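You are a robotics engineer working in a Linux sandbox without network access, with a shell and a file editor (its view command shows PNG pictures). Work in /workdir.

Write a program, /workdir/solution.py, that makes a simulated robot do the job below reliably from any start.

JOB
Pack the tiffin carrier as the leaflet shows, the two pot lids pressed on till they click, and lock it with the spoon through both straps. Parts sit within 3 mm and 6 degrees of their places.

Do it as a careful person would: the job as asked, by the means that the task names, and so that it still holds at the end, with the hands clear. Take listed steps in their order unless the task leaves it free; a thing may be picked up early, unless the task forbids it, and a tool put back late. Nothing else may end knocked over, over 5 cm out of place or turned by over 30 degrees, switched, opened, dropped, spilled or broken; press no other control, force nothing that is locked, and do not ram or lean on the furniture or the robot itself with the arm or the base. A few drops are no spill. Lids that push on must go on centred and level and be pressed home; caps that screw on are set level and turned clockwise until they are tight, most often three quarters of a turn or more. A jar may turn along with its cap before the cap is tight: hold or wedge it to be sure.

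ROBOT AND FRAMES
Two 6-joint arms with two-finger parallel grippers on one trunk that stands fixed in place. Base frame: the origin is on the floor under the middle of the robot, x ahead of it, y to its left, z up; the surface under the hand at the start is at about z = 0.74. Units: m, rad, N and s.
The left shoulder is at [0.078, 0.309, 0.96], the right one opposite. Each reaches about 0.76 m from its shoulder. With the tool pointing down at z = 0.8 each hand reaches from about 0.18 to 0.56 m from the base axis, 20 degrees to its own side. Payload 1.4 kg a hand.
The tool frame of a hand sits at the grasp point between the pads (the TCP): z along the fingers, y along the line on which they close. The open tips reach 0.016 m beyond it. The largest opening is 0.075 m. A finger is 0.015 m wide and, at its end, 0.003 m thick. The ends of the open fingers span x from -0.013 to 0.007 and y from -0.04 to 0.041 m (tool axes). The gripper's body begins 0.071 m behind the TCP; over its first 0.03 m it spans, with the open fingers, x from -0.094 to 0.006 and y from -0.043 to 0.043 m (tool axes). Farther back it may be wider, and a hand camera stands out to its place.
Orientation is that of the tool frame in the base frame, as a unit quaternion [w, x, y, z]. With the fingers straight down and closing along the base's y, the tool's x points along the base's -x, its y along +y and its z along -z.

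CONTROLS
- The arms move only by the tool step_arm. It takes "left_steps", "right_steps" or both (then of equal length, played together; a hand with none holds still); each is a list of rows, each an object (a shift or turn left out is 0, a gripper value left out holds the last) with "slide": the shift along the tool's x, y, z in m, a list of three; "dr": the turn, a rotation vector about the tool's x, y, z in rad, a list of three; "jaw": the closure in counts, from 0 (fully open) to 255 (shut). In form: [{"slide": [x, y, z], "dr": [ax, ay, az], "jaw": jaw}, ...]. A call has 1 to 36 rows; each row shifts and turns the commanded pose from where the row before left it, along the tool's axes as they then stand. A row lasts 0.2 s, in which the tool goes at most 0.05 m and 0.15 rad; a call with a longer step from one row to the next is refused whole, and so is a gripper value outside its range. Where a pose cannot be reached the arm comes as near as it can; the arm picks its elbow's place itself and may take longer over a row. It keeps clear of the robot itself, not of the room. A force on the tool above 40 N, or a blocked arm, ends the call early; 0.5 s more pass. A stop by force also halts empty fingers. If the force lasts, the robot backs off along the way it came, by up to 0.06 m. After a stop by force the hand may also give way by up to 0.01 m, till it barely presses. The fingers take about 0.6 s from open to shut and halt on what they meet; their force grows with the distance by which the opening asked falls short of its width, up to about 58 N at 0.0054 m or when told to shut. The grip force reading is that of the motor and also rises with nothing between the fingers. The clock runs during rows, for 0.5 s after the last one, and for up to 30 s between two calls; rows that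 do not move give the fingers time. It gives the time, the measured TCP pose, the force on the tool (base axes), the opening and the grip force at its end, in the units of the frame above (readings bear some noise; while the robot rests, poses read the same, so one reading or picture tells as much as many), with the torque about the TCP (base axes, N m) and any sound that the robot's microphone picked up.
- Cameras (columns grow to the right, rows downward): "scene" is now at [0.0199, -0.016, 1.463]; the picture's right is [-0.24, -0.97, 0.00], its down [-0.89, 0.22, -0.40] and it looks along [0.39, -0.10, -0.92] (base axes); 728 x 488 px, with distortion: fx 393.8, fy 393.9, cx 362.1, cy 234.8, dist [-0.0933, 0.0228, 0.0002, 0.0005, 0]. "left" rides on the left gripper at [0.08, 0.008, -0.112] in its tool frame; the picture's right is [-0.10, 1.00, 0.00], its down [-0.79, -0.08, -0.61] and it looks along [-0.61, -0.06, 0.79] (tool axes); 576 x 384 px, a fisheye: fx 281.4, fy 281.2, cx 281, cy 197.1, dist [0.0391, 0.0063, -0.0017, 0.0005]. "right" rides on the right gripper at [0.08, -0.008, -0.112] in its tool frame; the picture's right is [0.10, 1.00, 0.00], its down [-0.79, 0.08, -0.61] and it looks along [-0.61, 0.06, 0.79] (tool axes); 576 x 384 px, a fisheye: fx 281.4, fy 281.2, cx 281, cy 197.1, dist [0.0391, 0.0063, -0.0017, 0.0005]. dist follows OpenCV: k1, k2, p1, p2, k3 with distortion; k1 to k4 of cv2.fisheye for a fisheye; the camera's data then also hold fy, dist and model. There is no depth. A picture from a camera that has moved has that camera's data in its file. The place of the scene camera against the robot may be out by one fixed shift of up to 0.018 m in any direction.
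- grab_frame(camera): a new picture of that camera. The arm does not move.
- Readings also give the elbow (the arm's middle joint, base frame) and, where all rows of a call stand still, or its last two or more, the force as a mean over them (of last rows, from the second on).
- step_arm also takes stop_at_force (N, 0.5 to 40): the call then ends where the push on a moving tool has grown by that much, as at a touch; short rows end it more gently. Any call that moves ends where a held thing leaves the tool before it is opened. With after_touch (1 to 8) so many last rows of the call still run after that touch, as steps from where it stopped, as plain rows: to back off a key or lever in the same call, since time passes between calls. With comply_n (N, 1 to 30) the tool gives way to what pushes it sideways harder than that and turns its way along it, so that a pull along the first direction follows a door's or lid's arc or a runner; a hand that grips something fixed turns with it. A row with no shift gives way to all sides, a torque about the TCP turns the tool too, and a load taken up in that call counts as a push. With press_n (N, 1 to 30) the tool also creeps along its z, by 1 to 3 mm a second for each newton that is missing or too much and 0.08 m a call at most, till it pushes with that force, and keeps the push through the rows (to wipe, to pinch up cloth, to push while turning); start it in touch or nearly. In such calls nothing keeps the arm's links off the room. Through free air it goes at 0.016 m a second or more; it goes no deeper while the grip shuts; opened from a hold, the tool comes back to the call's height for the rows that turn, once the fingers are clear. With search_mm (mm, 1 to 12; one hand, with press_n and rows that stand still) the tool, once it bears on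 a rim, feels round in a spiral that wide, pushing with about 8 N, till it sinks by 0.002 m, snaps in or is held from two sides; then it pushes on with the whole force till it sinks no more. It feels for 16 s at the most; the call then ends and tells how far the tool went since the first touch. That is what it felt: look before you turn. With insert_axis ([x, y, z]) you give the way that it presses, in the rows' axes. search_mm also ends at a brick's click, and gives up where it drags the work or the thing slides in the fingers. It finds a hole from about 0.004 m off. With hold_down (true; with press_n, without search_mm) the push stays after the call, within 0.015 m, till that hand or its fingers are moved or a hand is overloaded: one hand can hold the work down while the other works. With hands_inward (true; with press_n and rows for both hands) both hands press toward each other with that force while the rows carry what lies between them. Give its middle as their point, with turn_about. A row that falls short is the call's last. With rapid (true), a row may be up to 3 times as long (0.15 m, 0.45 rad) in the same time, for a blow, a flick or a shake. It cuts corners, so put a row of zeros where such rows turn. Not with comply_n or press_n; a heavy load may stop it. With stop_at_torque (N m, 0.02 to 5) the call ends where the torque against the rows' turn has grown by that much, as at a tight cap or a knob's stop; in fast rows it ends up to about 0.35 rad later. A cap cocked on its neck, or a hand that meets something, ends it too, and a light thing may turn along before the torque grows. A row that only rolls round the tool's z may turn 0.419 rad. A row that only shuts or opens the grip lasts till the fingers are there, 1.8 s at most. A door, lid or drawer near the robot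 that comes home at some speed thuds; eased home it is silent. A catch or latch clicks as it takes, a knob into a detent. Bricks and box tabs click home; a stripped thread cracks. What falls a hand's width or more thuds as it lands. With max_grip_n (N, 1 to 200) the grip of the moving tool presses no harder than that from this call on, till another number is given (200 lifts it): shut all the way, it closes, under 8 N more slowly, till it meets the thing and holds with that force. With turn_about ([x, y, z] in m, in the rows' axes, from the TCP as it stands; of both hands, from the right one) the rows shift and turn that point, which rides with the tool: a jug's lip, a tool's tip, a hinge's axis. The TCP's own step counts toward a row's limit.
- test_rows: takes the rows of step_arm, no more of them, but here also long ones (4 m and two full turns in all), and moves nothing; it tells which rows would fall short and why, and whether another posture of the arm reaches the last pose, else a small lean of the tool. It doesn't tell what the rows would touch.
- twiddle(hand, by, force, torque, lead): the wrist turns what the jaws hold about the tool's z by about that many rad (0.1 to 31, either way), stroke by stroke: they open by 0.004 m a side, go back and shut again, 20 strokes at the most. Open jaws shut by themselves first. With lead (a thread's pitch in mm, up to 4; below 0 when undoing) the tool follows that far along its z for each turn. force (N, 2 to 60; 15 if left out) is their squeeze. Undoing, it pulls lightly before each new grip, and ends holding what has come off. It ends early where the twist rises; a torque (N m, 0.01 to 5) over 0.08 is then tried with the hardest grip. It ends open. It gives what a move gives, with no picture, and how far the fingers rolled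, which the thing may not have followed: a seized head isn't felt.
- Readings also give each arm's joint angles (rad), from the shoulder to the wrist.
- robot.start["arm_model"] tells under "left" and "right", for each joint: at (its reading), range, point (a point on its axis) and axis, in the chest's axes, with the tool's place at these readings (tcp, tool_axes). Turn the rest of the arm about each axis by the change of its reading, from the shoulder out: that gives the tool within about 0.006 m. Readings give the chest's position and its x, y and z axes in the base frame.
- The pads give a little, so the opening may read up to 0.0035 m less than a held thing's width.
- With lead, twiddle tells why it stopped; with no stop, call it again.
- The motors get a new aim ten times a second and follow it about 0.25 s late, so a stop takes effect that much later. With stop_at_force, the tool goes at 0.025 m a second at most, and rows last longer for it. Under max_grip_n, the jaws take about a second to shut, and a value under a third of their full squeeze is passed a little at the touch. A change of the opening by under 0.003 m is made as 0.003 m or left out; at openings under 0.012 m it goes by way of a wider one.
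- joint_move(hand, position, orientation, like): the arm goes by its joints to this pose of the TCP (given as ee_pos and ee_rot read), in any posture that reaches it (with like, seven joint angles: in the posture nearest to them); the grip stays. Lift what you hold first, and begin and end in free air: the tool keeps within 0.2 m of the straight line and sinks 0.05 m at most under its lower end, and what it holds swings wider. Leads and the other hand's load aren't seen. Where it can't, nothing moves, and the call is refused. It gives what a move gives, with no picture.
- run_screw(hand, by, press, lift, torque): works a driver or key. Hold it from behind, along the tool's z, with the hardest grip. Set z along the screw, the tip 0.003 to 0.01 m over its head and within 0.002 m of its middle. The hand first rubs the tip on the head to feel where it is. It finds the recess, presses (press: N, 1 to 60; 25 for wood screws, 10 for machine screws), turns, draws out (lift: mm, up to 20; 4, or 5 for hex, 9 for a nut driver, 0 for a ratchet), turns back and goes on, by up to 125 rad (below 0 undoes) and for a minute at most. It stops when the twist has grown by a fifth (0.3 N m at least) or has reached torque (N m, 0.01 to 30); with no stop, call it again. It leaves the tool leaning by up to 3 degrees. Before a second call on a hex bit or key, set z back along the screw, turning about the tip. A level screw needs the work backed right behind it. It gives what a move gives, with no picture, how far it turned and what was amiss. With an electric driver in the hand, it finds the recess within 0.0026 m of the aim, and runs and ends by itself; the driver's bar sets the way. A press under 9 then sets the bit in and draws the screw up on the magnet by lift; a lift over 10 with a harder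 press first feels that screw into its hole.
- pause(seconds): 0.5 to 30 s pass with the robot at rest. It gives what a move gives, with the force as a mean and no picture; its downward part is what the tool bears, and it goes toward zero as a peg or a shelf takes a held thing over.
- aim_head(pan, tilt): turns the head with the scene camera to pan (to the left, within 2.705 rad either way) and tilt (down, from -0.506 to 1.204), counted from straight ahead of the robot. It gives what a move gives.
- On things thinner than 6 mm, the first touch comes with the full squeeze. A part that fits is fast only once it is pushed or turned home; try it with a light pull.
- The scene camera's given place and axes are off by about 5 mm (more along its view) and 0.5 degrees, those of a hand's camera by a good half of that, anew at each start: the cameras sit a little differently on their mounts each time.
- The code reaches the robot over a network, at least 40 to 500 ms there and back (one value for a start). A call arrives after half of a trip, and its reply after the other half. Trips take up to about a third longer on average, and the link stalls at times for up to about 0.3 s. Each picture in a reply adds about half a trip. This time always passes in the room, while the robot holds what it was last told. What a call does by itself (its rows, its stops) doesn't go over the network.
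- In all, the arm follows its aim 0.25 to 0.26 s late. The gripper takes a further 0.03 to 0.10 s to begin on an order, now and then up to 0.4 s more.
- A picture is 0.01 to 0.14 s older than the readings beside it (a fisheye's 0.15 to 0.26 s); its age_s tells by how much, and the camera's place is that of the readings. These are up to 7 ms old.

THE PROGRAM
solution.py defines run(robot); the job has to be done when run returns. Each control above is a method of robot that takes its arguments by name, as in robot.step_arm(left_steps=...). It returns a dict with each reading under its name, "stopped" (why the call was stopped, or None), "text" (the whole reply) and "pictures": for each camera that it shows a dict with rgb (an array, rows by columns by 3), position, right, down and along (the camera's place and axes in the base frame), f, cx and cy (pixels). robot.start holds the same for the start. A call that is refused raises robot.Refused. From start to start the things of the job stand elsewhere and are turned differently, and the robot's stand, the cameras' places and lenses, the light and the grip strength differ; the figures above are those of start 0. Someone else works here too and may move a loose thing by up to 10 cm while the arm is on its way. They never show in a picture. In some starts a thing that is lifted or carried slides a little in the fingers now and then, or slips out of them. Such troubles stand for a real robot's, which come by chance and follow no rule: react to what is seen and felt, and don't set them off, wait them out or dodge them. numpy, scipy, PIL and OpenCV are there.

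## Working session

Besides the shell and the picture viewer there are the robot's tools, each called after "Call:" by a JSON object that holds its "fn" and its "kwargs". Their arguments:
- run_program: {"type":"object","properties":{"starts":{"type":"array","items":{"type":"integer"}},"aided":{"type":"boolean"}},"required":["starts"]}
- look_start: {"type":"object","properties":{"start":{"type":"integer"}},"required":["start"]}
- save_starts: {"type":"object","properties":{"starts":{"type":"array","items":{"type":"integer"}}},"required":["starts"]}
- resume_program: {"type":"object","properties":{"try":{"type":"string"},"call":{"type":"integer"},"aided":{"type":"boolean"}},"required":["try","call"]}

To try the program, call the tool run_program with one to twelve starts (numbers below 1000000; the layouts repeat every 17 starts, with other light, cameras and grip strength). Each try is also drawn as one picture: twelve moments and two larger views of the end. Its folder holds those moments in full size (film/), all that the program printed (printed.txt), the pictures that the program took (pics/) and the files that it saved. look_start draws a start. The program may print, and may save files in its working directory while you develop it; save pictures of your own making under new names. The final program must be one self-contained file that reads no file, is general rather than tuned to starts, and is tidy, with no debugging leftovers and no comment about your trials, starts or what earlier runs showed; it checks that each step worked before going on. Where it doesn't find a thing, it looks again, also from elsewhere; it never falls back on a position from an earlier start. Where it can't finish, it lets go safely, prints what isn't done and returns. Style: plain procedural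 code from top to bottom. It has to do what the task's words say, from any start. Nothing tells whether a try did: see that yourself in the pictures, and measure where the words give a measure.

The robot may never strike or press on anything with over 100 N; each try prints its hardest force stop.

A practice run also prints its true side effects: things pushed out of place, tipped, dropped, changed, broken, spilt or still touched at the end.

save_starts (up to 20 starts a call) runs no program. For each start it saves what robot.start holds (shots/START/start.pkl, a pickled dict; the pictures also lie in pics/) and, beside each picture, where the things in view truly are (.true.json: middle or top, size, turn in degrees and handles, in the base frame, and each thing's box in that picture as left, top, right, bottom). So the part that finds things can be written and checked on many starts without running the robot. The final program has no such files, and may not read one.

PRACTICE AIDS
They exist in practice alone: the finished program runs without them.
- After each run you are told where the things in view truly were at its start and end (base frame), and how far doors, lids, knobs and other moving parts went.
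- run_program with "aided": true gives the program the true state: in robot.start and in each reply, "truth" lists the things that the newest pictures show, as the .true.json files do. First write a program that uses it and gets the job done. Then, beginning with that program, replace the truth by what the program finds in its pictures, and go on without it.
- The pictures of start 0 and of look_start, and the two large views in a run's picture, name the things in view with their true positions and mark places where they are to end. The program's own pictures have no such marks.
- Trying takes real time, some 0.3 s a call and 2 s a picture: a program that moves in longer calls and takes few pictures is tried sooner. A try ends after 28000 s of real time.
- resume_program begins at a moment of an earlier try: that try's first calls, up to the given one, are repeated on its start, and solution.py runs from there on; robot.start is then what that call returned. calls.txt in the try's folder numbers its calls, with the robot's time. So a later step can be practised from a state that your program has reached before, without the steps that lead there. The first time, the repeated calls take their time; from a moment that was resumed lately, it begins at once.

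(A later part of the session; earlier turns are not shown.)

```bash
cd /workdir; cat src/p3_filter.py
```

```text
# ---------------------------------------------------------------- what is known, and how well
# The filter's state: for each arm the error of its base, its joints' offsets, their bending under
# weight, their present play and the error of its camera's mount; the scene camera's error; and
# for each part a correction of its pose on whatever carries it (table, hand or frame).

BLOCKS = [(hand, item) for hand in SIDE for item in ('base', 'offset', 'bend', 'play', 'mount')] + ['scene', *SHAPES]
AT = {key: slice(6 * i, 6 * i + 6) for i, key in enumerate(BLOCKS)}
SIZE = 6 * len(BLOCKS)
BENDING = np.array([0, 0.1, 0.2, 1, 1, 1])
PLAY = np.array([3, 2, 2, 3.5, 4, 4]) * 1e-3
belief, arms, things = {}, {}, {}


def forget(key, sigma):
    belief['x'][AT[key]] = 0
    belief['P'][AT[key], :] = belief['P'][:, AT[key]] = 0
    doubt(key, sigma)


def doubt(key, sigma, axes=np.eye(4)):
    root = adjoint(axes) * sigma
    belief['P'][AT[key], AT[key]] += root @ root.T


def begin_belief():
    belief.update(x=np.zeros(SIZE), P=np.zeros((SIZE, SIZE)))
    things.clear()
    for hand in SIDE:
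        doubt((hand, 'base'), spread(7, 5, 1.2, 1.2))
        doubt((hand, 'offset'), np.array([15, 20, 20, 35, 35, 35]) * 1e-3)
        doubt((hand, 'bend'), 0.012)
        belief['x'][AT[hand, 'bend']] = 0.01
        doubt((hand, 'play'), PLAY)
        doubt((hand, 'mount'), spread(1.7, 3.7, 0.27, 0.27))
    doubt('scene', spread(11, 13, 0.6, 0.6))


def loosen_play(hand, travel):
    """Joints that have moved may now lie anywhere in their play."""
    at, keep = AT[hand, 'play'], 0.99 * np.exp(-np.abs(travel) / 0.03)
    belief['x'][at] *= keep
    belief['P'][at, :] *= keep[:, None]
    belief['P'][:, at] *= keep
    doubt((hand, 'play'), PLAY * np.sqrt(1 - keep ** 2))


def set_thing(name, carrier, T, sigma):
    """Enters a part at the pose T on its carrier: 'table', a hand, or another part."""
    things[name] = dict(carrier=carrier, pose=T)
    forget(name, sigma)


def set_turned(name, T):
    """Gives a part new axes, at the pose T in its old ones."""
    at, back = AT[name], adjoint(inverse(T))
    things[name]['pose'] = things[name]['pose'] @ to_pose(belief['x'][at]) @ T
    belief['x'][at] = 0
    belief['P'][at, :] = back @ belief['P'][at, :]
    belief['P'][:, at] = belief['P'][:, at] @ back.T
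    for thing in things.values():
        if thing['carrier'] == name:
            thing['pose'] = inverse(T) @ thing['pose']


def base_error(hand):
    return SHOULDER[hand] @ to_pose(belief['x'][AT[hand, 'base']]) @ inverse(SHOULDER[hand])


def load_torques(hand, frames, twists):
    """The joint torques of what the hand carries and of the push that it exerts."""
    point = apply(frames[6], arms[hand]['load_at'][None])[..., 0, :]
    return torques(twists, point, arms[hand]['load'])


def joint_errors(hand, q):
    """True minus read joint angles, and the torques that bend the joints."""
    frames = links(hand, q)
    twists = joint_twists(hand, frames)
    bending = BENDING * (own_weight(frames, twists) + load_torques(hand, frames, twists))
    x = belief['x']
    return x[AT[hand, 'offset']] + x[AT[hand, 'play']] + x[AT[hand, 'bend']] * bending, bending


def readings_for(hand, T):
    """The joint readings at which the tool truly has the pose T."""
    q = joints_for(hand, inverse(base_error(hand)) @ T)
    return q - joint_errors(hand, q)[0]


def true_links(hand, q):
    base = base_error(hand)
    return [base @ F for F in links(hand, q + joint_errors(hand, q)[0])]


def located(name):
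    """The pose of a hand, a part or the table, and how it moves with the filter's state."""
    J = np.zeros((6, SIZE))
    if name == 'table':
        return shift(z=TABLE), J
    if name in SIDE:
        frames = true_links(name, arms[name]['q'])
        twists = joint_twists(name, frames).T
        J[:, AT[name, 'base']] = adjoint(SHOULDER[name])
        J[:, AT[name, 'offset']] = J[:, AT[name, 'play']] = twists
        J[:, AT[name, 'bend']] = twists * joint_errors(name, arms[name]['q'])[1]
        return frames[6], J
    return carried(located(things[name]['carrier']), things[name]['pose'], name)


def carried(carrier, pose, key):
    T = carrier[0] @ pose @ to_pose(belief['x'][AT[key]])
    J = carrier[1].copy()
    J[:, AT[key]] += adjoint(T)
    return T, J


def pose_of(name):
    return located(name)[0]


def relative(name, reference):
    return inverse(pose_of(reference)) @ pose_of(name)


def uncertainty(name, reference):
    """Standard deviations of a part's pose against another, in the part's own axes."""
    T, J = located(name)
    J = adjoint(inverse(T)) @ (J - located(reference)[1])
    return np.sqrt(np.abs(np.diag(J @ belief['P'] @ J.T)))


def standing(name, sideways, yaw_deg):
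    """The doubt about a part that stands on the table; the spoon may lie on its rest or beside it."""
    return spread(sideways, 0.2, 0.1, yaw_deg) + SHAPES[name].get('unsteady', 0)


def lay_flat(name):
    """Tells the filter that a part stands level on the table."""
    T, J = located(name)
    J = (adjoint(inverse(T)) @ J)[2:5]
    level = shift(z=TABLE - T[2, 3]) @ upright(T)
    gain = belief['P'] @ J.T @ np.linalg.inv(J @ belief['P'] @ J.T + np.diag(standing(name, 0, 0)[2:5] ** 2))
    belief['x'] += gain @ to_six(inverse(T) @ level)[2:5]
    belief['P'] -= gain @ J @ belief['P']


# ---------------------------------------------------------------- pictures

def prepare(picture, camera):
    picture = dict(picture, camera=camera)
    picture['image'] = cv2.GaussianBlur(picture['rgb'].astype(np.float32), (0, 0), 0.8)
    picture['given'] = shift(*picture['position'])
    axes = np.column_stack([picture['right'], picture['down'], picture['along']])
    picture['given'][:3, :3] = Rotation.from_matrix(axes).as_matrix()
    return picture


def camera_located(picture):
    if picture['camera'] == 'scene':
        return carried((np.eye(4), np.zeros((6, SIZE))), picture['given'], 'scene')
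    hand = picture['camera']
    return carried(located(hand), MOUNT[hand], (hand, 'mount'))


def project(picture, X):
    k = picture['dist']
    if picture['model'] == 'fisheye':
        r = np.hypot(X[..., 0], X[..., 1]) + 1e-12
        t = np.arctan2(r, X[..., 2])
        scale = t * np.polyval([k[3], k[2], k[1], k[0], 1], np.minimum(t * t, 2.5)) / r
        x, y = X[..., 0] * scale, X[..., 1] * scale
    else:
        a, b = np.moveaxis(X[..., :2] / np.maximum(X[..., 2:], 1e-3), -1, 0)
        r2 = a * a + b * b
        scale = np.polyval([k[4], k[1], k[0], 1], r2)
        x = a * scale + 2 * k[2] * a * b + k[3] * (r2 + 2 * a * a)
        y = b * scale + k[2] * (r2 + 2 * b * b) + 2 * k[3] * a * b
    return np.stack([picture['f'] * x + picture['cx'], picture['fy'] * y + picture['cy']], -1)


def sample(image, uv):
    return cv2.remap(image, np.clip(uv, -9, 9999).astype(np.float32), None, cv2.INTER_LINEAR)


def open_view(picture):
    """Pixels that show the room: inside the lens's circle and clear of the camera's own hand."""
    rows, columns = picture['rgb'].shape[:2]
    clear = np.zeros((rows, columns), np.uint8)
    clear[3:-3, 3:-3] = 1
    hand = picture['camera']
    if hand in SIDE:
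        v, u = np.indices(clear.shape)
        clear[np.hypot(u - picture['cx'], v - picture['cy']) > 1.06 * picture['f']] = 0
        if picture.get('fingers'):
            return clear
        eye = inverse(MOUNT[hand] @ to_pose(belief['x'][AT[hand, 'mount']]))
        for piece, aside in hand_pieces(arms[hand]['width']):
            uv = project(picture, apply(eye @ shift(y=aside), piece['outline']))
            cv2.fillConvexPoly(clear, cv2.convexHull(uv.round().astype(np.int32)), 0)
    return cv2.erode(clear, np.ones((5, 5), np.uint8))


def crosses_convex(planes, start, ends):
    """Which of the lines from start to the ends pass through a convex piece."""
    a, b = planes[:, :3] @ start + planes[:, 3], ends @ planes[:, :3].T + planes[:, 3]
    at = a / (a - b + 1e-12)
    enters = np.where(a > 0, np.where(b > 0, 2, at), 0).max(1)
    leaves = np.where((a <= 0) & (b > 0), at, 1).min(1)
    return enters < leaves


def crosses_shape(shape, start, ends):
    start, ends = start / MM, ends / MM
    way, hit = ends - start, np.zeros(len(ends), bool)
    for radius, z in shape.get('discs', ()):
        t = (z - start[2]) / (way[:, 2] + 1e-9)
        hit |= (t > 0) & (t < 1) & (np.linalg.norm(start[:2] + t[:, None] * way[:, :2], axis=1) < radius)
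    for radius, low, high in shape.get('walls', ()):
        a, b = (way[:, :2] ** 2).sum(1) + 1e-9, way[:, :2] @ start[:2]
        root = b * b - a * (start[:2] @ start[:2] - radius ** 2)
        for t in (-b + np.sqrt(np.abs(root)) * np.array([[-1], [1]])) / a:
            z = start[2] + t * way[:, 2]
            hit |= (root > 0) & (t > 0) & (t < 1) & (z > low) & (z < high)
    for low, high in shape.get('boxes', ()):
        hit |= crosses_convex(np.c_[np.vstack([-np.eye(3), np.eye(3)]), np.r_[low, np.negative(high)]], start, ends)
    return hit


def rod_distance(points, starts, ends):
    """Distances from points (..., n, 3) to rods (..., m, 3), as (..., n, m)."""
    way = (ends - starts)[..., None, :, :]
    to = points[..., :, None, :] - starts[..., None, :, :]
    t = np.clip((to * way).sum(-1) / ((way * way).sum(-1) + 1e-12), 0, 1)
    return np.linalg.norm(to - t[..., None] * way, axis=-1)


def blockers(camera):
    """Everything that can stand in a camera's view, with its present pose."""
    parts = {name: inverse(pose_of(name)) for name in things}
    hands = [(hand, true_links(hand, arms[hand]['q'])) for hand in SIDE if hand != camera]
    return parts, hands


def behind_stand(points, eye):
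    """How deep points lie in the strip that the robot's stand hides from an eye."""
    front = STAND_FRONT + 0.008
    slope = np.maximum(front - eye[..., 0], 0) / np.maximum(eye[..., 2] - STAND_TOP, 0.005)
    return np.where(points[..., 2] < STAND_TOP, front + slope * (STAND_TOP - points[..., 2]) - points[..., 0], -1)


def hidden(points, eye, in_view):
    ends = points + unit(eye - points) * 1.5 * MM
    hit = behind_stand(points, eye) > 0
    middle = points.mean(0, keepdims=True)
    extent = np.linalg.norm(points - middle, axis=1).max()
    for name, back in in_view[0].items():
        shape, local = SHAPES[name], apply(back, np.vstack([eye, middle]))
        if rod_distance(UP[None] * shape['height'] * MM / 2, local[:1], local[1:]) < extent + 0.14:
            hit |= crosses_shape(shape, local[0], apply(back, ends))
    for hand, frames in in_view[1]:
        for piece, aside in hand_pieces(arms[hand]['width']):
            back = inverse(frames[6] @ shift(y=aside))
            hit |= crosses_convex(piece['planes'] - (0, 0, 0, 2 * MM), apply(back, eye[None])[0], apply(back, ends))
        starts, stops, radii = arm_rods(hand, frames)
        balls = (starts + np.linspace(0, 1, 8)[:, None, None] * (stops - starts)).reshape(-1, 3)
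        hit |= (rod_distance(balls, eye[None], ends) < np.tile(radii, 8)[:, None] + 3 * MM).any(0)
    return hit


def outline_of(name, camera=None):
    """The edges to look for; of the closed carrier's straps, the watching hand sees only the bright tips well."""
    if name == 'frame' and camera == 'left' and packed('handle'):
        return SHAPES[name]['tips']
    on_table = name not in things or things[name]['carrier'] == 'table'
    return SHAPES[name]['edges' if on_table or 'aloft' not in SHAPES[name] else 'aloft']


def facing(edges, T):
    """The edge samples that a camera can see on a lone part whose pose in it is T."""
    view = unit(inverse(T)[:3, 3] - edges[:, :3])
    return ((edges[:, 6:9] * view).sum(1) > 0) & (edges[:, 15] * (edges[:, 9:12] * view).sum(1) <= 0)


def in_picture(picture, edges, T):
    """Pixels and outward normals of edge samples, and their shift by a small motion of the part."""
    X = apply(T, edges[:, :3])
    uv = project(picture, X)
    slope = np.stack([project(picture, X + 1e-5 * axis) - uv for axis in np.eye(3)], -1) / 1e-5
    tangent, outward = [(slope @ (edges[:, i:i + 3] @ T[:3, :3].T)[..., None])[..., 0] for i in (3, 9)]
    normal = unit(tangent[:, ::-1] * (1, -1))
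    normal *= np.where((normal * outward).sum(1) < 0, -1, 1)[:, None]
    along = (normal[:, None] @ slope)[:, 0]
    return uv + normal * edges[:, 17:18], normal, np.hstack([along, np.cross(X, along)]), slope


def visible_edges(picture, edges, T, eye, in_view):
    edges = edges[facing(edges, T)]
    X = apply(T, edges[:, :3])
    edges = edges[(X[:, 2] > 0.02) & (sample(picture['clear'], project(picture, X)[None])[0] > 0)] if len(X) else edges
    if len(edges) and in_view:
        edges = edges[~hidden(apply(eye @ T, edges[:, :3]), eye[:3, 3], in_view)]
    return against_background(edges, eye @ T, eye[:3, 3]) if in_view else edges


def against_background(edges, T, eye):
    """Steel is known to be brighter than the table only; before wall or leaflet any contrast counts."""
    ray = apply(T, edges[:, :3]) - eye
    behind = eye + ray * ((TABLE - eye[2]) / np.minimum(ray[:, 2], -1e-6))[:, None]
    off_table = (behind[:, 0] > 0.62) | (behind[:, 0] < STAND_FRONT) | (behind[:, 1] < -0.75)
    silhouette = ((edges[:, 9:12] @ T[:3, :3].T) * ray).sum(1) > 0
    edges = edges.copy()
    edges[off_table & silhouette & (edges[:, 12] == 1), 12] = 0
    return edges


def contrast(picture, edges, uv, normal, half):
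    """The step in colour across each edge sample, at the pixels uv (samples, places, 2)."""
    across = half * normal.reshape(len(uv), -1, 2)
    step = sample(picture['image'], uv - across) - sample(picture['image'], uv + across)
    colour = edges[:, None, 12:15]
    return np.where(colour.any(-1), (step * colour).sum(-1), np.linalg.norm(step, axis=-1) * 0.7)


def best_shifts(picture, edges, uv, normal, scatter):
    """The few shifts in the picture, within the expected scatter, that suit an outline best."""
    reach = np.clip(3.5 * np.sqrt(np.diag(scatter)), 2, 50)
    stride = 1.0 if reach.max() < 15 else 1.5
    us, vs = [np.arange(-int(r / stride), int(r / stride) + 1) * stride for r in reach]
    shifts = np.column_stack(grid(us, vs))
    few = slice(None, None, len(edges) // 70 + 1)
    steps = contrast(picture, edges[few], uv[few, None] + shifts, normal[few], 1.5)
    weight = np.where(edges[few, 16], 1, 0.4)
    score = weight @ np.tanh(steps / 20) / weight.sum()
    score -= 0.01 * ((shifts @ np.linalg.inv(scatter + np.eye(2))) * shifts).sum(1)
    score = score.reshape(len(us), len(vs)).astype(np.float32)
    peaks = np.flatnonzero(score >= cv2.dilate(score, np.ones((5, 5), np.uint8)))
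    return shifts[peaks[np.argsort(-score.ravel()[peaks])[:3]]]


def edge_offsets(picture, edges, uv, normal, reach):
    """How far along its normal each sample's edge is found, and how clearly (0 to 1)."""
    offsets = np.arange(-reach - 0.5, reach + 0.6, 0.5)
    steps = contrast(picture, edges, uv[:, None] + normal[:, None] * offsets[:, None], normal, 0.6)
    middle = steps[:, 1:-1]
    peaks = np.where((middle >= steps[:, :-2]) & (middle >= steps[:, 2:]), middle, 0)
    best = np.argmax(np.sqrt(np.maximum(peaks, 0)) * np.exp(-0.7 * (offsets[1:-1] / reach) ** 2), 1)
    rows = np.arange(len(edges))
    a, b, c = steps[rows, best], steps[rows, best + 1], steps[rows, best + 2]
    place = offsets[best + 1] + 0.5 * np.clip(0.5 * (a - c) / (a - 2 * b + c - 1e-9), -0.5, 0.5)
    return place, np.clip((peaks[rows, best] - 2.5) / 4, 0, 1)


def fit_outline(picture, edges, T, prior, motion, reaches):
    """Refines the small motion that lays an outline on its edges; prior is its covariance."""
    for reach in reaches:
        uv, normal, J, _ = in_picture(picture, edges, to_pose(motion) @ T)
        offset, clarity = edge_offsets(picture, edges, uv, normal, reach)
        # blur widens or shifts a whole outline a little: three nuisance terms allow for that
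        nuisance = np.c_[0.3 * np.ones(len(uv)), 0.12 * normal]
        A, wanted, residual = np.hstack([J, nuisance]), offset + J @ motion, offset
        covariance = np.eye(9)
        covariance[:6, :6] = prior
        for scale in (0.6 * reach, 0.35 * reach, 0.3 * reach):
            weight = clarity / (1 + (residual / scale) ** 2) ** 2 / 0.45 ** 2
            H, b = A.T @ (A * weight[:, None]), A.T @ (weight * wanted)
            pull = np.linalg.solve(np.eye(9) + H @ covariance, b)
            residual = wanted - A @ covariance @ pull
        motion = (covariance @ pull)[:6]
    through = H[:6, 6:] @ np.linalg.inv(H[6:, 6:] + np.eye(3))
    found = clarity * (np.abs(residual) < 0.8)
    needed = edges[:, 16] if edges[:, 16].sum() >= 10 else np.ones(len(edges))
    return dict(motion=motion, H=H[:6, :6] - through @ H[6:, :6], pull=pull[:6], surprise=pull[:6] @ motion,
                found=found.sum(), share=found @ needed / needed.sum(), edges=edges, residual=residual, hits=found)


def match(picture, edges, where, in_view):
    """Looks for an outline near where the filter expects it; None if too little of it is in view."""
    eye, eye_slope = camera_located(picture)
    T = inverse(eye) @ where[0]
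    J = adjoint(inverse(eye)) @ (where[1] - eye_slope)
    prior = J @ belief['P'] @ J.T
    seen = visible_edges(picture, edges, T, eye, in_view)
    if len(seen) < 14:
        return None
    uv, normal, normal_slope, slope = in_picture(picture, seen, T)
    X = apply(T, seen[:, :3])
    drift = np.concatenate([slope, np.cross(X[:, None], slope)], -1).mean(0)
    scatter = drift @ prior @ drift.T
    wobble = np.sqrt(((normal_slope @ prior) * normal_slope).sum(1).max())
    starts, reaches = [np.zeros(6)], (2.5, 2, 1.5)
    if wobble > 1.0:
        gain = prior @ drift.T @ np.linalg.inv(scatter + 0.1 * np.eye(2))
        starts += [gain @ step for step in best_shifts(picture, seen, uv, normal, scatter)]
        reaches = (6, 4, 3, 2) if wobble > 3 else (3, 2)
    fits = [fit_outline(picture, seen, T, prior, start, reaches) for start in starts]
    fit = max(fits, key=lambda f: f['found'] * (1 - 0.005 * f['surprise']))
    if wobble > 1.0:
        seen = visible_edges(picture, edges, to_pose(fit['motion']) @ T, eye, None)
        if len(seen) and in_view:
            seen = against_background(seen[~hidden(apply(eye @ T, seen[:, :3]), eye[:3, 3], in_view)], eye @ T, eye[:3, 3])
        if len(seen) < 14:
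            return None
        fit = fit_outline(picture, seen, T, prior, fit['motion'], (2, 1.5))
    return dict(fit, J=J, prior=prior, pose=to_pose(fit['motion']) @ T)


def refit(picture, name, pose, sigma, in_view):
    """Fits a part's outline from a guess at its pose in the room, whatever the filter holds of it."""
    eye = camera_located(picture)[0]
    T = inverse(eye) @ pose
    prior = adjoint(T) @ np.diag(sigma ** 2) @ adjoint(T).T
    others = ({other: entry for other, entry in in_view[0].items() if other != name}, in_view[1])
    others[0][name] = inverse(pose)
    seen = visible_edges(picture, outline_of(name), T, eye, others)
    if len(seen) < 14:
        return dict(found=0, share=0)
    fit = fit_outline(picture, seen, T, prior, np.zeros(6), (4, 3, 2, 1.5))
    return dict(fit, pose=to_pose(fit['motion']) @ T, place=eye @ to_pose(fit['motion']) @ T)


def likeliest(picture, name, poses, edges, count):
    """Of many poses of a part in the room, the few distinct ones whose edges meet the most contrast."""
    Ts = inverse(camera_located(picture)[0]) @ poses
    uv, ahead, out = [np.swapaxes(project(picture, apply(Ts, edges[:, :3] + step)), 0, 1)
                      for step in (0, 1e-4 * edges[:, 3:6], 1e-4 * edges[:, 9:12])]
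    normal = unit((ahead - uv)[..., ::-1] * (1, -1))
    normal *= np.sign((normal * (out - uv)).sum(-1, keepdims=True))
    score = (np.tanh(contrast(picture, edges, uv, normal, 1.5) / 20) * sample(picture['clear'], uv)).sum(0)
    chosen = []
    for _ in range(count):
        chosen.append(np.argmax(score))
        score[np.linalg.norm(uv - uv[:, chosen[-1:]], axis=-1).mean(0) < 4] = -np.inf
    return poses[chosen]


def best_refit(picture, name, guesses, sigma, in_view):
    return max((refit(picture, name, guess, sigma, in_view) for guess in guesses), key=lambda fit: fit['found'])


def after_slip(picture, name, fit, in_view):
    """The best fit of a held part, had it slid or swung between the fingers; a tier slides round its own axis."""
    eye, T, edges = camera_located(picture)[0], pose_of(name), fit['edges']
    root = adjoint(relative(things[name]['carrier'], name) @ PINCH) * (5 * MM, 0.3 * MM, 4.5 * MM, DEG, 5 * DEG, 2 * DEG)
    if name in TIERS:
        root[:, 0] = (0, 0, 0, 0, 0, 5 * DEG)
    slips = (np.clip(rng.normal(size=(30000, 6)), -2, 2) * rng.uniform(0.3, 1.1, (30000, 1))) @ root.T
    uv, normal, slope, _ = in_picture(picture, edges, inverse(eye) @ T)
    steps = np.tanh(contrast(picture, edges, uv[:, None] + normal[:, None] * np.arange(-40, 41)[:, None], normal, 1.5) / 20)
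    offsets = np.clip(slope @ adjoint(inverse(eye) @ T) @ slips.T + 40.5, 0, 80).astype(int)
    best = np.argsort(-np.take_along_axis(steps, offsets, 1).sum(0))[:400]
    guesses = likeliest(picture, name, T @ np.array([to_pose(slip) for slip in slips[best]]), edges, 4)
    return best_refit(picture, name, guesses, spread(2, 2, 2, 3), in_view)


def absorb(fit):
    spill = belief['P'] @ fit['J'].T
    belief['x'] += spill @ fit['pull']
    P = belief['P'] - spill @ np.linalg.solve(np.eye(6) + fit['H'] @ fit['prior'], fit['H']) @ spill.T
    belief['P'] = (P + P.T) / 2


def misses(fit):
    return len(fit['edges']) - fit['found']


def outdoes(other, fit):
    """Whether a fit from another guess is clearly better, or as good as one that had to be strained."""
    if other['share'] < 0.55 or fit['surprise'] > 30:
        return other['share'] > 0.55 and other['found'] > 0.9 * fit['found']
    return other['found'] > 1.08 * fit['found'] + 9 and misses(other) < misses(fit) - 6


def convincing(fit, share=0.55):
    return fit is not None and fit['share'] > share and fit['found'] > 12 and fit['surprise'] < 30


def study(picture):
    """Updates the filter from a picture; tells for each part in view whether it was found."""
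    picture['clear'] = open_view(picture)
    eye = camera_located(picture)[0]

    def prominence(name):
        X = apply(inverse(eye) @ pose_of(name), np.zeros((1, 3)))[0]
        return min(SHAPES[name]['radius'], 57) / np.linalg.norm(X) / (1 + 500 * uncertainty(name, 'table')[2])

    verdict, in_view = {}, blockers(picture['camera'])
    for name in sorted((name for name in things if not things[name].get('covered')), key=prominence, reverse=True):
        fit = match(picture, outline_of(name, picture['camera']), located(name), in_view)
        hand = things[name]['carrier']
        if hand == picture['camera'] and fit is not None and (misses(fit) > 6 or not convincing(fit)):
            other = after_slip(picture, name, fit, in_view)
            if outdoes(other, fit):
                note_slip(name, fit, other)
                set_thing(name, hand, inverse(pose_of(hand)) @ other['place'], spread(1.5, 1.5, 1.5, 1.5))
                in_view = blockers(hand)
                fit = match(picture, outline_of(name), located(name), in_view)
        if fit is not None:
            verdict[name] = dict(fit, good=convincing(fit, 0.55 if outline_of(name) is SHAPES[name]['edges'] else 0.4))
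            if verdict[name]['good']:
                absorb(fit)
                in_view = blockers(picture['camera']) if fit['surprise'] > 1 else in_view
    return verdict


def study_fingers(picture):
    """Finds how a camera sits on its hand, from the outline of the open fingers."""
    hand = picture['camera']
    picture['clear'] = open_view(dict(picture, fingers=True))
    fit = match(picture, finger_edges(hand), located(hand), None)
    if convincing(fit):
        absorb(fit)
    return fit


def note_slip(name, fit, other):
    print('   SLIP', name, round(fit['found']), round(other['found']), (to_six(inverse(pose_of(name)) @ other['place']) * (1e3, 1e3, 1e3, 57, 57, 57)).round(1))
```

```bash
cd /workdir; cat src/p4_plan.py src/p5_move.py
```

```text
# ---------------------------------------------------------------- room to move
# Paths are arrays of joint readings. A cargo is a part's name with its pose in the hand.

FAR = 0.06
LEVERS = np.array([0.45, 0.45, 0.4, 0.22, 0.17, 0.1])
room = {}


def balls(points, radius=0.0):
    return np.column_stack([points, np.broadcast_to(radius, len(points))])


def arm_balls(hand, q):
    frames = true_links(hand, q)
    starts, ends, radii = arm_rods(hand, frames)
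    along = starts + np.linspace(0, 1, 7)[:, None, None] * (ends - starts)
    fingers = [apply(frames[6] @ shift(y=aside), piece['corners']) for piece, aside in hand_pieces(arms[hand]['width'])]
    return np.vstack([balls(along.reshape(-1, 3), np.tile(radii, 7) + 0.01), balls(np.vstack(fingers), 0.02)])


def surroundings(without=()):
    """Balls (x, y, z, radius) that stand for all things in the room but the arms and the named parts."""
    neck = balls(block_points((-20,), (0,), np.arange(900, 1500, 50)), 0.075)
    parts = [balls(apply(pose_of(name), SHAPES[name]['points'])) for name in things if name not in without]
    return np.vstack([room['clutter'], neck] + parts)


def off_stand(hand, frames, corners):
    """The gap between an arm and the slab that the robot's shoulders stand on."""
    starts, ends, radii = arm_rods(hand, frames)
    points = np.concatenate([apply(frames[6], corners), starts[:, 1:], ends[:, 1:]], 1)
    gaps = np.maximum(points[..., 0] - STAND_FRONT, points[..., 2] - STAND_TOP) - 0.007
    return (gaps - np.r_[np.zeros(len(corners)), radii[1:], radii[1:]]).min(1)


def clearance(hand, path, width, others, cargo=None, ground=None):
    """How near the arm, the hand and its cargo come to anything, at each point of a path."""
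    frames = true_links(hand, path)
    starts, ends, radii = arm_rods(hand, frames)
    corners = np.vstack([piece['corners'] + (0, aside, 0) for piece, aside in hand_pieces(width)])
    body = apply(frames[6], corners)
    gap = np.minimum(off_stand(hand, frames, corners), off_stand(hand, links(hand, path), corners))
    gap = np.minimum(np.minimum(gap, FAR), body[..., 1].min(1) - room['wall'])
    for end in (starts[:, 1:], ends[:, 1:]):
        above = np.minimum(end[..., 2] - (ground or TABLE), end[..., 1] - room['wall'])
        gap = np.minimum(gap, (above - radii[1:]).min(1))
    if ground:
        gap = np.minimum(gap, body[..., 2].min(1) - ground)
    foot = starts[:, :1] - (0, 0, 0.07)
    outer = np.concatenate([body, ends[:, -1:]], 1)
    own = rod_distance(outer, np.concatenate([foot, starts[:, :1]], 1), np.concatenate([starts[:, :1], ends[:, :1]], 1))
    gap = np.minimum(gap, own.min((1, 2)) - 0.064)
    for i in range(len(radii)):
        span = np.vstack([starts[:, i], ends[:, i]])
        reach = (radii[i] + FAR + others[:, 3])[:, None]
        near = others[((others[:, :3] > span.min(0) - reach) & (others[:, :3] < span.max(0) + reach)).all(1)]
        if len(near):
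            distance = rod_distance(near[:, :3], starts[:, i:i + 1], ends[:, i:i + 1])[..., 0]
            gap = np.minimum(gap, (distance - near[:, 3]).min(1) - radii[i])
    local = apply(inverse(frames[6]), others[:, :3])
    local[..., 1] = np.abs(local[..., 1])
    at, which = np.nonzero((np.abs(local - (-0.045, 0, -0.034)) - others[:, 3:] < np.array([52, 65, 50]) * MM + FAR).all(-1))
    near = local[at, which]
    inside = [((near - (0, aside, 0)) @ piece['planes'][:, :3].T + piece['planes'][:, 3]).max(1)
              for piece, aside in [(PALM, 0)] + [(piece, width / 2) for piece in FINGERS[1]]]
    np.minimum.at(gap, at, np.min(inside, 0) - others[which, 3])
    if cargo:
        shape, T = SHAPES[cargo[0]], frames[6] @ cargo[1]
        local = apply(inverse(T), others[:, :3]) / MM
        local[..., 0] = np.maximum(np.abs(local[..., 0]) - shape['radius'] + shape['girth'], 0)
        aside = np.linalg.norm(local[..., :2], axis=-1) - shape['girth']
        beyond = np.maximum(aside, np.abs(local[..., 2] - shape['height'] / 2) - shape['height'] / 2) * MM
        front = np.maximum(T[:, 0, 3] - shape['radius'] * MM - STAND_FRONT, T[:, 2, 3] - STAND_TOP)
        own = rod_distance(T[:, None, :3, 3], starts[:, :1], ends[:, :1])[:, 0, 0] - shape['radius'] * MM - 0.06
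        gap = np.min([gap, (beyond - others[:, 3]).min(1), front, own, T[:, 2, 3] - ground,
                      T[:, 1, 3] - shape['radius'] * MM - room['wall']], 0)
    return gap


def straight(hand, poses, step=0.008):
    """The path along straight lines through the given poses of the tool."""
    way = [poses[0]]
    for a, b in zip(poses, poses[1:]):
        motion = to_six(inverse(a) @ b)
        count = int(max(np.linalg.norm(motion[:3]), 0.2 * np.linalg.norm(motion[3:])) / step) + 1
        way += [a @ to_pose(motion * (i + 1) / count) for i in range(count)]
    return readings_for(hand, np.array(way))


def levelled(hand, path, cargo):
    """Postures with the wrist turned so that the cargo is level."""
    if cargo is None:
        return path
    frames = true_links(hand, path)
    T, wrist = frames[6] @ cargo[1], shift(*frames[4][:, :3, 3].T)
    righting = turn('z', heading(T)) @ inverse(T) @ shift(*T[:, :3, 3].T)
    return readings_for(hand, wrist @ righting @ inverse(wrist) @ frames[6])


def travel(a, b):
    return np.linalg.norm((a - b) * LEVERS, axis=-1)


def blend(hand, a, b, cargo):
    """From one posture to another by the joints, with the cargo kept level on the way."""
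    share = np.linspace(0, 1, int(travel(a, b) / 0.015) + 3)[:, None]
    path = levelled(hand, a + share * (b - a), cargo)
    return path + (1 - share) * (a - path[0]) + share * (b - path[-1])


def route(hand, start, goal, width, cargo=None):
    """A free path between two postures: the shortest over waypoints above them and strewn between."""
    others = np.vstack([surroundings(cargo[:1] if cargo else ()), arm_balls(OTHER[hand], arms[OTHER[hand]]['q'])])
    nodes = ends = np.array([start, goal])
    tight = clearance(hand, ends, width, others, cargo, room['ground'])
    tools = true_links(hand, ends)[6]

    def slack(path, margin):
        away = np.linalg.norm(true_links(hand, path)[6][:, None, :3, 3] - tools[:, :3, 3], axis=-1)
        wanted = np.minimum(margin, (tight - 0.003 + 8 * margin * np.maximum(away - 0.015, 0)).min(1))
        return np.minimum(0.2 * (joint_room(path) - min(0.03, joint_room(ends).min() - 0.01)),
                          clearance(hand, path, width, others, cargo, room['ground']) - wanted)

    for count, margin in ((30, 0.024), (120, 0.022), (200, 0.016), (200, 0.01)):
        rise = np.repeat(np.arange(0.03, 0.3, 0.03), 2)
        above = readings_for(hand, shift(z=rise) @ np.tile(tools, (len(rise) // 2, 1, 1)))
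        between = start + rng.uniform(-0.1, 1.1, (count, 6)).mean(1, keepdims=True) * (goal - start)
        between = np.where(rng.random((count, 1)) < 0.5, between, ends[rng.integers(2, size=count)])
        offsets = rng.normal((-0.03, 0, 0.08), (0.06, 0.06, 0.09), (count, 3))
        strewn = readings_for(hand, shift(*offsets.T) @ true_links(hand, between + rng.normal(0, 0.15, (count, 6)))[6])
        fresh = levelled(hand, np.vstack([above, strewn]), cargo)
        nodes = np.vstack([nodes, fresh[slack(fresh, margin) > 0]])
        cost, legs, scaled = travel(nodes[:, None], nodes) + 0.03, {}, nodes * LEVERS
        for _ in range(30 + count // 2):
            before = dijkstra(cost, indices=0, return_predecessors=True)[1]
            if before[1] < 0:
                break
            chain = [1]
            while chain[0] != 0:
                chain.insert(0, before[chain[0]])
            for i, j in zip(chain, chain[1:]):
                if (i, j) not in legs:
                    legs[i, j] = blend(hand, nodes[i], nodes[j], cargo)
                    free = slack(legs[i, j], margin)
                    if free.min() < 0 or np.abs(np.diff(legs[i, j], axis=0)).max() > 0.35:
                        worst = scaled[i] + np.argmin(free) / (len(free) - 1) * (scaled[j] - scaled[i])
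                        cost[rod_distance(worst[None], scaled[:, None], scaled[None])[:, 0] < -1.5 * free.min()] = np.inf
                        cost[i, j] = cost[j, i] = np.inf
                        break
            else:
                return np.vstack([start[None]] + [legs[pair][1:] for pair in zip(chain, chain[1:])])
    raise Trouble(f'no free way for the {hand} hand')


# ---------------------------------------------------------------- where to take hold

def grasps(name):
    """Poses of the tool on a part, with their cost: the camera sees best with little lean."""
    shape = SHAPES[name]
    around, yaw, roll, lean = grid(shape.get('around', (0,)), shape.get('facings', (0,)), shape.get('rolls', (0,)),
                                   (*range(-32, 41, 8), 46, 50, 53))
    poses = (turn('z', around * DEG) @ shift(*np.array(shape['hold']) * MM) @ turn('x', roll * DEG)
             @ pointing(yaw * DEG, lean * DEG) @ inverse(PINCH))
    costs = (np.maximum(0, lean - 12) / 18) ** 2 + (np.minimum(0, lean) / 25) ** 2 + (around / 90) ** 2
    return poses, costs + (roll / shape.get('bad_roll', 20)) ** 2


def likenesses(name):
    """The turns about its axis that leave a part looking the same."""
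    return turn('z', np.arange(0, 2 * np.pi - 0.01, SHAPES[name].get('period', 10 * DEG)))


def opening(name):
    return min(0.075, (SHAPES[name]['thickness'] + 2 * SHAPES[name]['spare']) * MM)


def strain(path):
    """The cost of postures near the ends of the joints' travel or with a nearly straight elbow."""
    return (np.maximum(0, 1 - joint_room(path) / 0.3) ** 2 + np.maximum(0, 4.5 - (path[..., 2] - CRANK) / 0.2) ** 2
            + 0.05 * path[..., 5] ** 2)


def options(name, poses, hands=HANDS, grasp=None, graze=0.0, shunned=()):
    """The least cost of leading a part through poses, by hand, grasp and likeness of the part.

    It is higher where the stand would hide the part from the hand's camera, and near shunned poses of the tool.
    """
    tools, own = grasps(name) if grasp is None else (grasp[None], np.zeros(1))
    ways = poses @ likenesses(name)[:, None]
    last = ways[:, -1] @ tools[:, None]
    extra = own[:, None] / 2 + sum(np.exp(-((last - T)[..., :3, :3] ** 2).sum((-2, -1)) / 0.12) for T in shunned)
    least = np.full((2, len(tools), len(ways)), np.inf)
    for hand in hands:
        keys = readings_for(hand, ways @ tools[:, None, None])
        unseen = np.clip(behind_stand(poses[-1, :3, 3], (last @ MOUNT[hand])[..., :3, 3]) / 0.05 + 0.5, 0, 1)
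        least[HANDS.index(hand)] = np.where(joint_room(keys).min(-1) > 0.06, strain(keys).max(-1) + extra + 5 * unseen ** 2, np.inf)
    return dict(name=name, ways=ways, tools=tools, least=least, known={}, others=surroundings((name,)) - (0, 0, 0, graze))


def full_cost(option, key):
    """The cost of a hand and grasp with regard to what stands around, and the part's poses in their best likeness."""
    if key not in option['known']:
        hand, grasp, width = HANDS[key[0]], option['tools'][key[1]], opening(option['name'])
        costs, best = option['least'][key], (np.inf, None)
        for i in np.argsort(costs):
            if costs[i] >= best[0]:
                break
            way = option['ways'][i]
            keys = readings_for(hand, way @ grasp)
            own = balls(apply(way[-1], SHAPES[option['name']]['points']))
            gap = min(clearance(hand, keys, width, option['others']).min(),
                      0.006 + clearance(hand, keys[-1:], width, own)[0])
            if gap > 0.002:
                path = straight(hand, way @ grasp, 0.015)
                gap = min(gap, clearance(hand, path, width, option['others']).min())
                cost = costs[i] + 3 * max(0, 1 - gap / 0.014) ** 2
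                if gap > 0.002 and cost < best[0] and np.abs(np.diff(path, axis=0)).max() < 0.3:
                    best = (cost, way)
        option['known'][key] = best
    return option['known'][key]


def pair_bounds(first, last):
    return first['least'].min(-1) + last['least'].min(-1)


def best_leg(first, last, limit=np.inf):
    """The cheapest hand and grasp that serve at both ends of a leg."""
    bounds, best = pair_bounds(first, last), dict(cost=limit)
    for key in zip(*np.unravel_index(np.argsort(bounds, None), bounds.shape)):
        if bounds[key] >= best['cost']:
            break
        cost, arrival = full_cost(last, key)
        if cost < best['cost'] and cost + full_cost(first, key)[0] < best['cost']:
            hand, grasp, departure = HANDS[key[0]], last['tools'][key[1]], full_cost(first, key)[1]
            transit = blend(hand, *readings_for(hand, np.array([departure[0], arrival[0]]) @ grasp), (None, inverse(grasp)))
            cost += full_cost(first, key)[0] + 20 * max(0, 0.03 - joint_room(transit).min())
            if cost < best['cost']:
                best = dict(cost=cost, hand=hand, grasp=grasp, start=departure[-1], end=arrival[-1])
    return best if 'hand' in best else dict(cost=np.inf)


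def vantage(hand, target, along, others):
    """A posture from which a hand's camera looks at a point from a little above, and from the side of a heading."""
    yaw, distance = grid(np.arange(0, 360, 4) * DEG, np.arange(0.22, 0.42, 0.02))
    eyes = shift(*target) @ pointing(yaw, 63 * DEG) @ shift(z=-distance)
    postures = readings_for(hand, shift(*eyes[:, :3, 3].T) @ pointing(yaw, 46 * DEG) @ shift(*-MOUNT[hand][:3, 3]))
    costs = strain(postures) + ((np.abs(wrap(yaw - along)) - 70 * DEG) / 0.5) ** 2 + (distance - 0.22) / 0.06
    free = (joint_room(postures) > 0.06) & (clearance(hand, postures, 0.075, others, ground=room['ground']) > 0.025)
    if not free.any():
        raise Trouble(f'the {hand} hand has no place to watch from')
    return postures[np.argmin(np.where(free, costs, np.inf))]


def free_spots(name, near, count, reserved=()):
    """Places on the table with room for a part, the nearest to a point first."""
    spots = np.column_stack(grid(np.arange(0.2, 0.6, 0.01), np.arange(-0.6, 0.4, 0.01)))
    others = np.vstack([surroundings((name,)), *reserved])
    gap = (cdist(spots, others[:, :2]) - others[:, 3]).min(1)
    gap = np.minimum(gap, spots[:, 0] - STAND_FRONT) - SHAPES[name]['radius'] * MM
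    costs = np.where(gap > 0.01, np.linalg.norm(spots - near, axis=1) + 2 * np.maximum(0, 0.03 - gap), np.inf)
    chosen = []
    while len(chosen) < count and costs.min() < np.inf:
        chosen.append(spots[np.argmin(costs)])
        costs[np.linalg.norm(spots - chosen[-1], axis=1) < 0.04] = np.inf
    return chosen


# ---------------------------------------------------------------- moving the arms
# A joint trails its aim by its friction and gives way to loads; the aims sent make up for both.

STIFFNESS = np.array([80, 80, 80, 10, 10, 10])
FRICTION = np.array([4, 4, 4, 6, 6, 5]) * 1e-3
JITTER = np.array([2.2, 3, 3, 2.5, 2.2, 2.2]) * 1e-3
PARKED = np.array([-1.45, -0.38, 1.76, 1.25, 1.57, 0])
SUBSETS = np.array(list(itertools.product((0, 1), repeat=6)))


def read_arms(reply):
    """Takes the joints' readings, made finer by the reading of the tool's position."""
    for hand, arm in arms.items():
        q = np.delete(reply[hand + '_joint angles'], 2)
        frames = links(hand, q)
        tool = frames[6][:3, 3]
        J = adjoint(shift(*-tool))[:3] @ joint_twists(hand, frames).T
        q = q + J.T @ np.linalg.solve(J @ J.T + 0.01 * np.eye(3), reply[hand + '_ee_pos'] - tool)
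        loosen_play(hand, q - arm.get('q', q))
        arm.update(q=q, width=reply[hand + '_gripper_width'])


def begin_arms(robot):
    for hand in SIDE:
        arms[hand] = dict(load=np.zeros(3), load_at=np.zeros(3), bias=np.zeros(6), gap=0.075, way=None)
    read_arms(robot.start)
    take_aims(robot)


def take_aims(robot):
    """Sets the arms' aims to where they stand, so that the aims are known; a stop resets those of both."""
    for hand, arm in arms.items():
        arm['aim'] = aims_for(hand, arm['q'], np.zeros(6), arm['load'])
        T = links(hand, arm['aim'])[6]
        try:
            read_arms(robot.joint_move(hand=hand, position=T[:3, 3].tolist(),
                                       orientation=np.roll(Rotation.from_matrix(T[:3, :3]).as_quat(), 1).tolist()))
        except robot.Refused:
            arm['aim'] = arm['q']


def aims_for(hand, q, way, load):
    """The aims at which joints that move the given way (1, -1 or 0) come to rest at q under a load."""
    arm, frames = arms[hand], links(hand, q)
    twists = joint_twists(hand, frames)
    borne = torques(twists, apply(frames[6], arm['load_at'][None])[..., 0, :], load)
    friction = FRICTION + 0.09 * np.abs(borne + own_weight(frames, twists)) / STIFFNESS
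    return np.clip(q + arm['bias'] + way * friction - borne / STIFFNESS, LOWEST + 0.002, HIGHEST - 0.002)


def paced(path, speed):
    """A path as rows of 0.2 s that speed up and slow down smoothly."""
    along = np.r_[0, np.cumsum(np.maximum(travel(path[1:], path[:-1]), 0.2 * np.abs(np.diff(path, axis=0)).max(1)))]
    count = int(along[-1] / (0.2 * speed) + 0.7) + 1
    pace = np.minimum(np.minimum(np.arange(1, count + 3), np.arange(count + 2, 0, -1)), 3) if count > 1 else np.ones(1)
    marks = along[-1] * np.cumsum(pace) / pace.sum()
    return np.column_stack([np.interp(marks, along, joint) for joint in path.T])


def rows_to(hand, aims):
    """The rows that lead from the present aim through the given ones."""
    rows, T = [], links(hand, arms[hand]['aim'])[6]
    for goal in links(hand, aims)[6]:
        step = to_six(inverse(T) @ goal)
        for left in range(int(max(np.linalg.norm(step[:3]) / 0.048, np.linalg.norm(step[3:]) / 0.145)) + 1, 0, -1):
            step = to_six(inverse(T) @ goal) / left
            rows.append(dict(slide=step[:3].tolist(), dr=step[3:].tolist()))
            T = T @ to_pose(step)
    arms[hand]['aim'] = aims[-1]
    return rows + [{}, {}]


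def send(robot, hand, rows, **options):
    """Plays rows and notes any click; a stop by force ends the step."""
    for first in range(0, len(rows), 36):
        try:
            reply = robot.step_arm(**{hand + '_steps': rows[first:first + 36]}, **options)
        except robot.Refused as refusal:
            take_aims(robot)
            raise Trouble(f'a move of the {hand} hand was refused: {refusal}') from refusal
        read_arms(reply)
        arms[hand]['clicked'] = arms[hand].get('clicked') or any(word in reply.get('heard', '') for word in ('snap', 'click'))
        if reply['stopped'] or 'out of reach' in reply['text']:
            take_aims(robot)
            raise Trouble(f'the {hand} hand was stopped: {reply["stopped"] or "out of reach"}')
    return reply


def learn_bias(hand, wanted, moved):
    """Joints that fell short of where they were sent, or went beyond it, will do much the same next time."""
    arm = arms[hand]
    short = wanted - arm['q']
    unhindered = np.abs(short).max() < 0.018
    arm['bias'] = np.clip(0.92 * arm['bias'] + 0.55 * unhindered * moved * np.clip(short, -0.008, 0.008), -0.012, 0.012)


def jaw_for(gap):
    return int(np.clip(round(255 - gap / 0.075 * 247), 0, 255)) if gap < 0.075 else 0


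def drive(robot, hand, path, speed=0.2, load=None, gap=None):
    """Follows a path, while the load borne and the fingers' opening go over to new values."""
    arm, free = arms[hand], load is None
    goals = paced(np.vstack([arm['q'], path]), speed)
    load = arm['load'] if free else np.array(load, float)
    if len(goals) < 4 and np.linalg.norm(load - arm['load']) > 1:
        goals = np.vstack([goals, goals[[-1, -1, -1]]])
    loads = arm['load'] + np.linspace(0, 1, len(goals) + 1)[1:, None] * (load - arm['load'])
    ways, last = [np.zeros(6)], arm['q']
    for q in goals:
        moving = np.abs(q - last) > 0.0012
        ways.append(np.where(moving, np.sign(q - last), ways[-1]))
        last = np.where(moving, q, last)
    rows = rows_to(hand, aims_for(hand, goals, np.array(ways[1:]), loads))
    if gap is not None and gap != arm['gap']:
        rows[0] = dict(rows[0], jaw=jaw_for(gap))
        arm['gap'] = gap
    arm.update(load=load, wanted=goals[-1])
    send(robot, hand, rows)
    learn_bias(hand, goals[-1], free * 0.6 * np.abs(ways[-1]))


def nudge(robot, hand, step, free=True):
    """A small step of some joints; the others get their aims set so that they stay where they are."""
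    arm = arms[hand]
    wanted = arm['wanted'] = arm['q'] + step
    goals = np.linspace(arm['q'], wanted, int(travel(arm['q'], wanted) / 0.012) + 2)[1:]
    send(robot, hand, rows_to(hand, aims_for(hand, goals, np.sign(step), arm['load'])))
    learn_bias(hand, wanted, free * np.abs(np.sign(step)))


def best_step(hand, nose, goal, tolerance):
    """The joint step that best brings a pose on the hand to a goal; every joint moved adds its jitter."""
    frames = true_links(hand, arms[hand]['q'])
    miss = to_six(inverse(goal) @ frames[6] @ nose) / tolerance
    J = adjoint(inverse(goal)) @ joint_twists(hand, frames).T / tolerance[:, None] * SUBSETS[:, None]
    steps = np.linalg.solve(np.swapaxes(J, 1, 2) @ J + 100 * np.eye(6), (-miss @ J)[..., None])
    costs = ((miss + (J @ steps)[..., 0]) ** 2).sum(1) + 0.5 * ((J * JITTER) ** 2).sum((1, 2))
    return steps[np.argmin(costs), :, 0] * (np.abs(miss).max() > 1)


def settle(robot, hand, nose, goal, tolerance, tries=4):
    """Nudges until the readings put a pose on the hand at its goal; tells whether it was there already."""
    for count in range(tries):
        step = best_step(hand, nose, goal, tolerance)
        if not step.any():
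            return count == 0
        nudge(robot, hand, step)
    return False


def fingers(robot, hand, gap, **options):
    arms[hand]['gap'] = gap
    send(robot, hand, [dict(jaw=jaw_for(gap)), {}, {}], **options)


def cargo_of(hand):
    return next(((name, relative(name, hand)) for name in things if things[name]['carrier'] == hand), None)


def go(robot, hand, goal, gap=None):
    """Takes a free way to a posture."""
    arm, cargo = arms[hand], cargo_of(hand)
    path = route(hand, arm['q'], goal, max(arm['width'], gap or 0), cargo)
    drive(robot, hand, path, 0.12 if cargo else 0.2, gap=gap)


def slide(robot, hand, poses, speed=0.06, load=None):
    """Goes straight through the given poses of the tool."""
    drive(robot, hand, straight(hand, [pose_of(hand), *poses])[1:], speed, load)


def rise(robot, hand, height, speed=0.06):
    """Goes straight up, as far as the joints allow."""
    path = straight(hand, [pose_of(hand), shift(z=height) @ pose_of(hand)], 0.004)
    drive(robot, hand, path[np.minimum.accumulate(joint_room(path) > min(0.03, joint_room(path[0]) - 0.004))], speed)


def park(robot, hand):
    if travel(arms[hand]['q'], PARKED) > 0.03:
        go(robot, hand, PARKED, 0.075)


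def picture_of(robot, camera):
    return prepare(robot.grab_frame(camera=camera)['pictures'][camera], camera)


def look(robot, *cameras):
    """Studies a new picture from each camera; tells for each part in view how well it was found."""
    for name, thing in things.items():
        if thing['carrier'] in SIDE:
            doubt(name, SHAPES[name].get('creep', spread(0.5, 0.5, 0.5, 0.5)), relative(thing['carrier'], name) @ PINCH)
    fits = [entry for camera in cameras for entry in study(picture_of(robot, camera)).items()]
    return {name: dict(fit, share=np.mean([other['share'] for part, other in fits if part == name]))
            for name, fit in sorted(fits, key=lambda entry: entry[1]['good'])}
```

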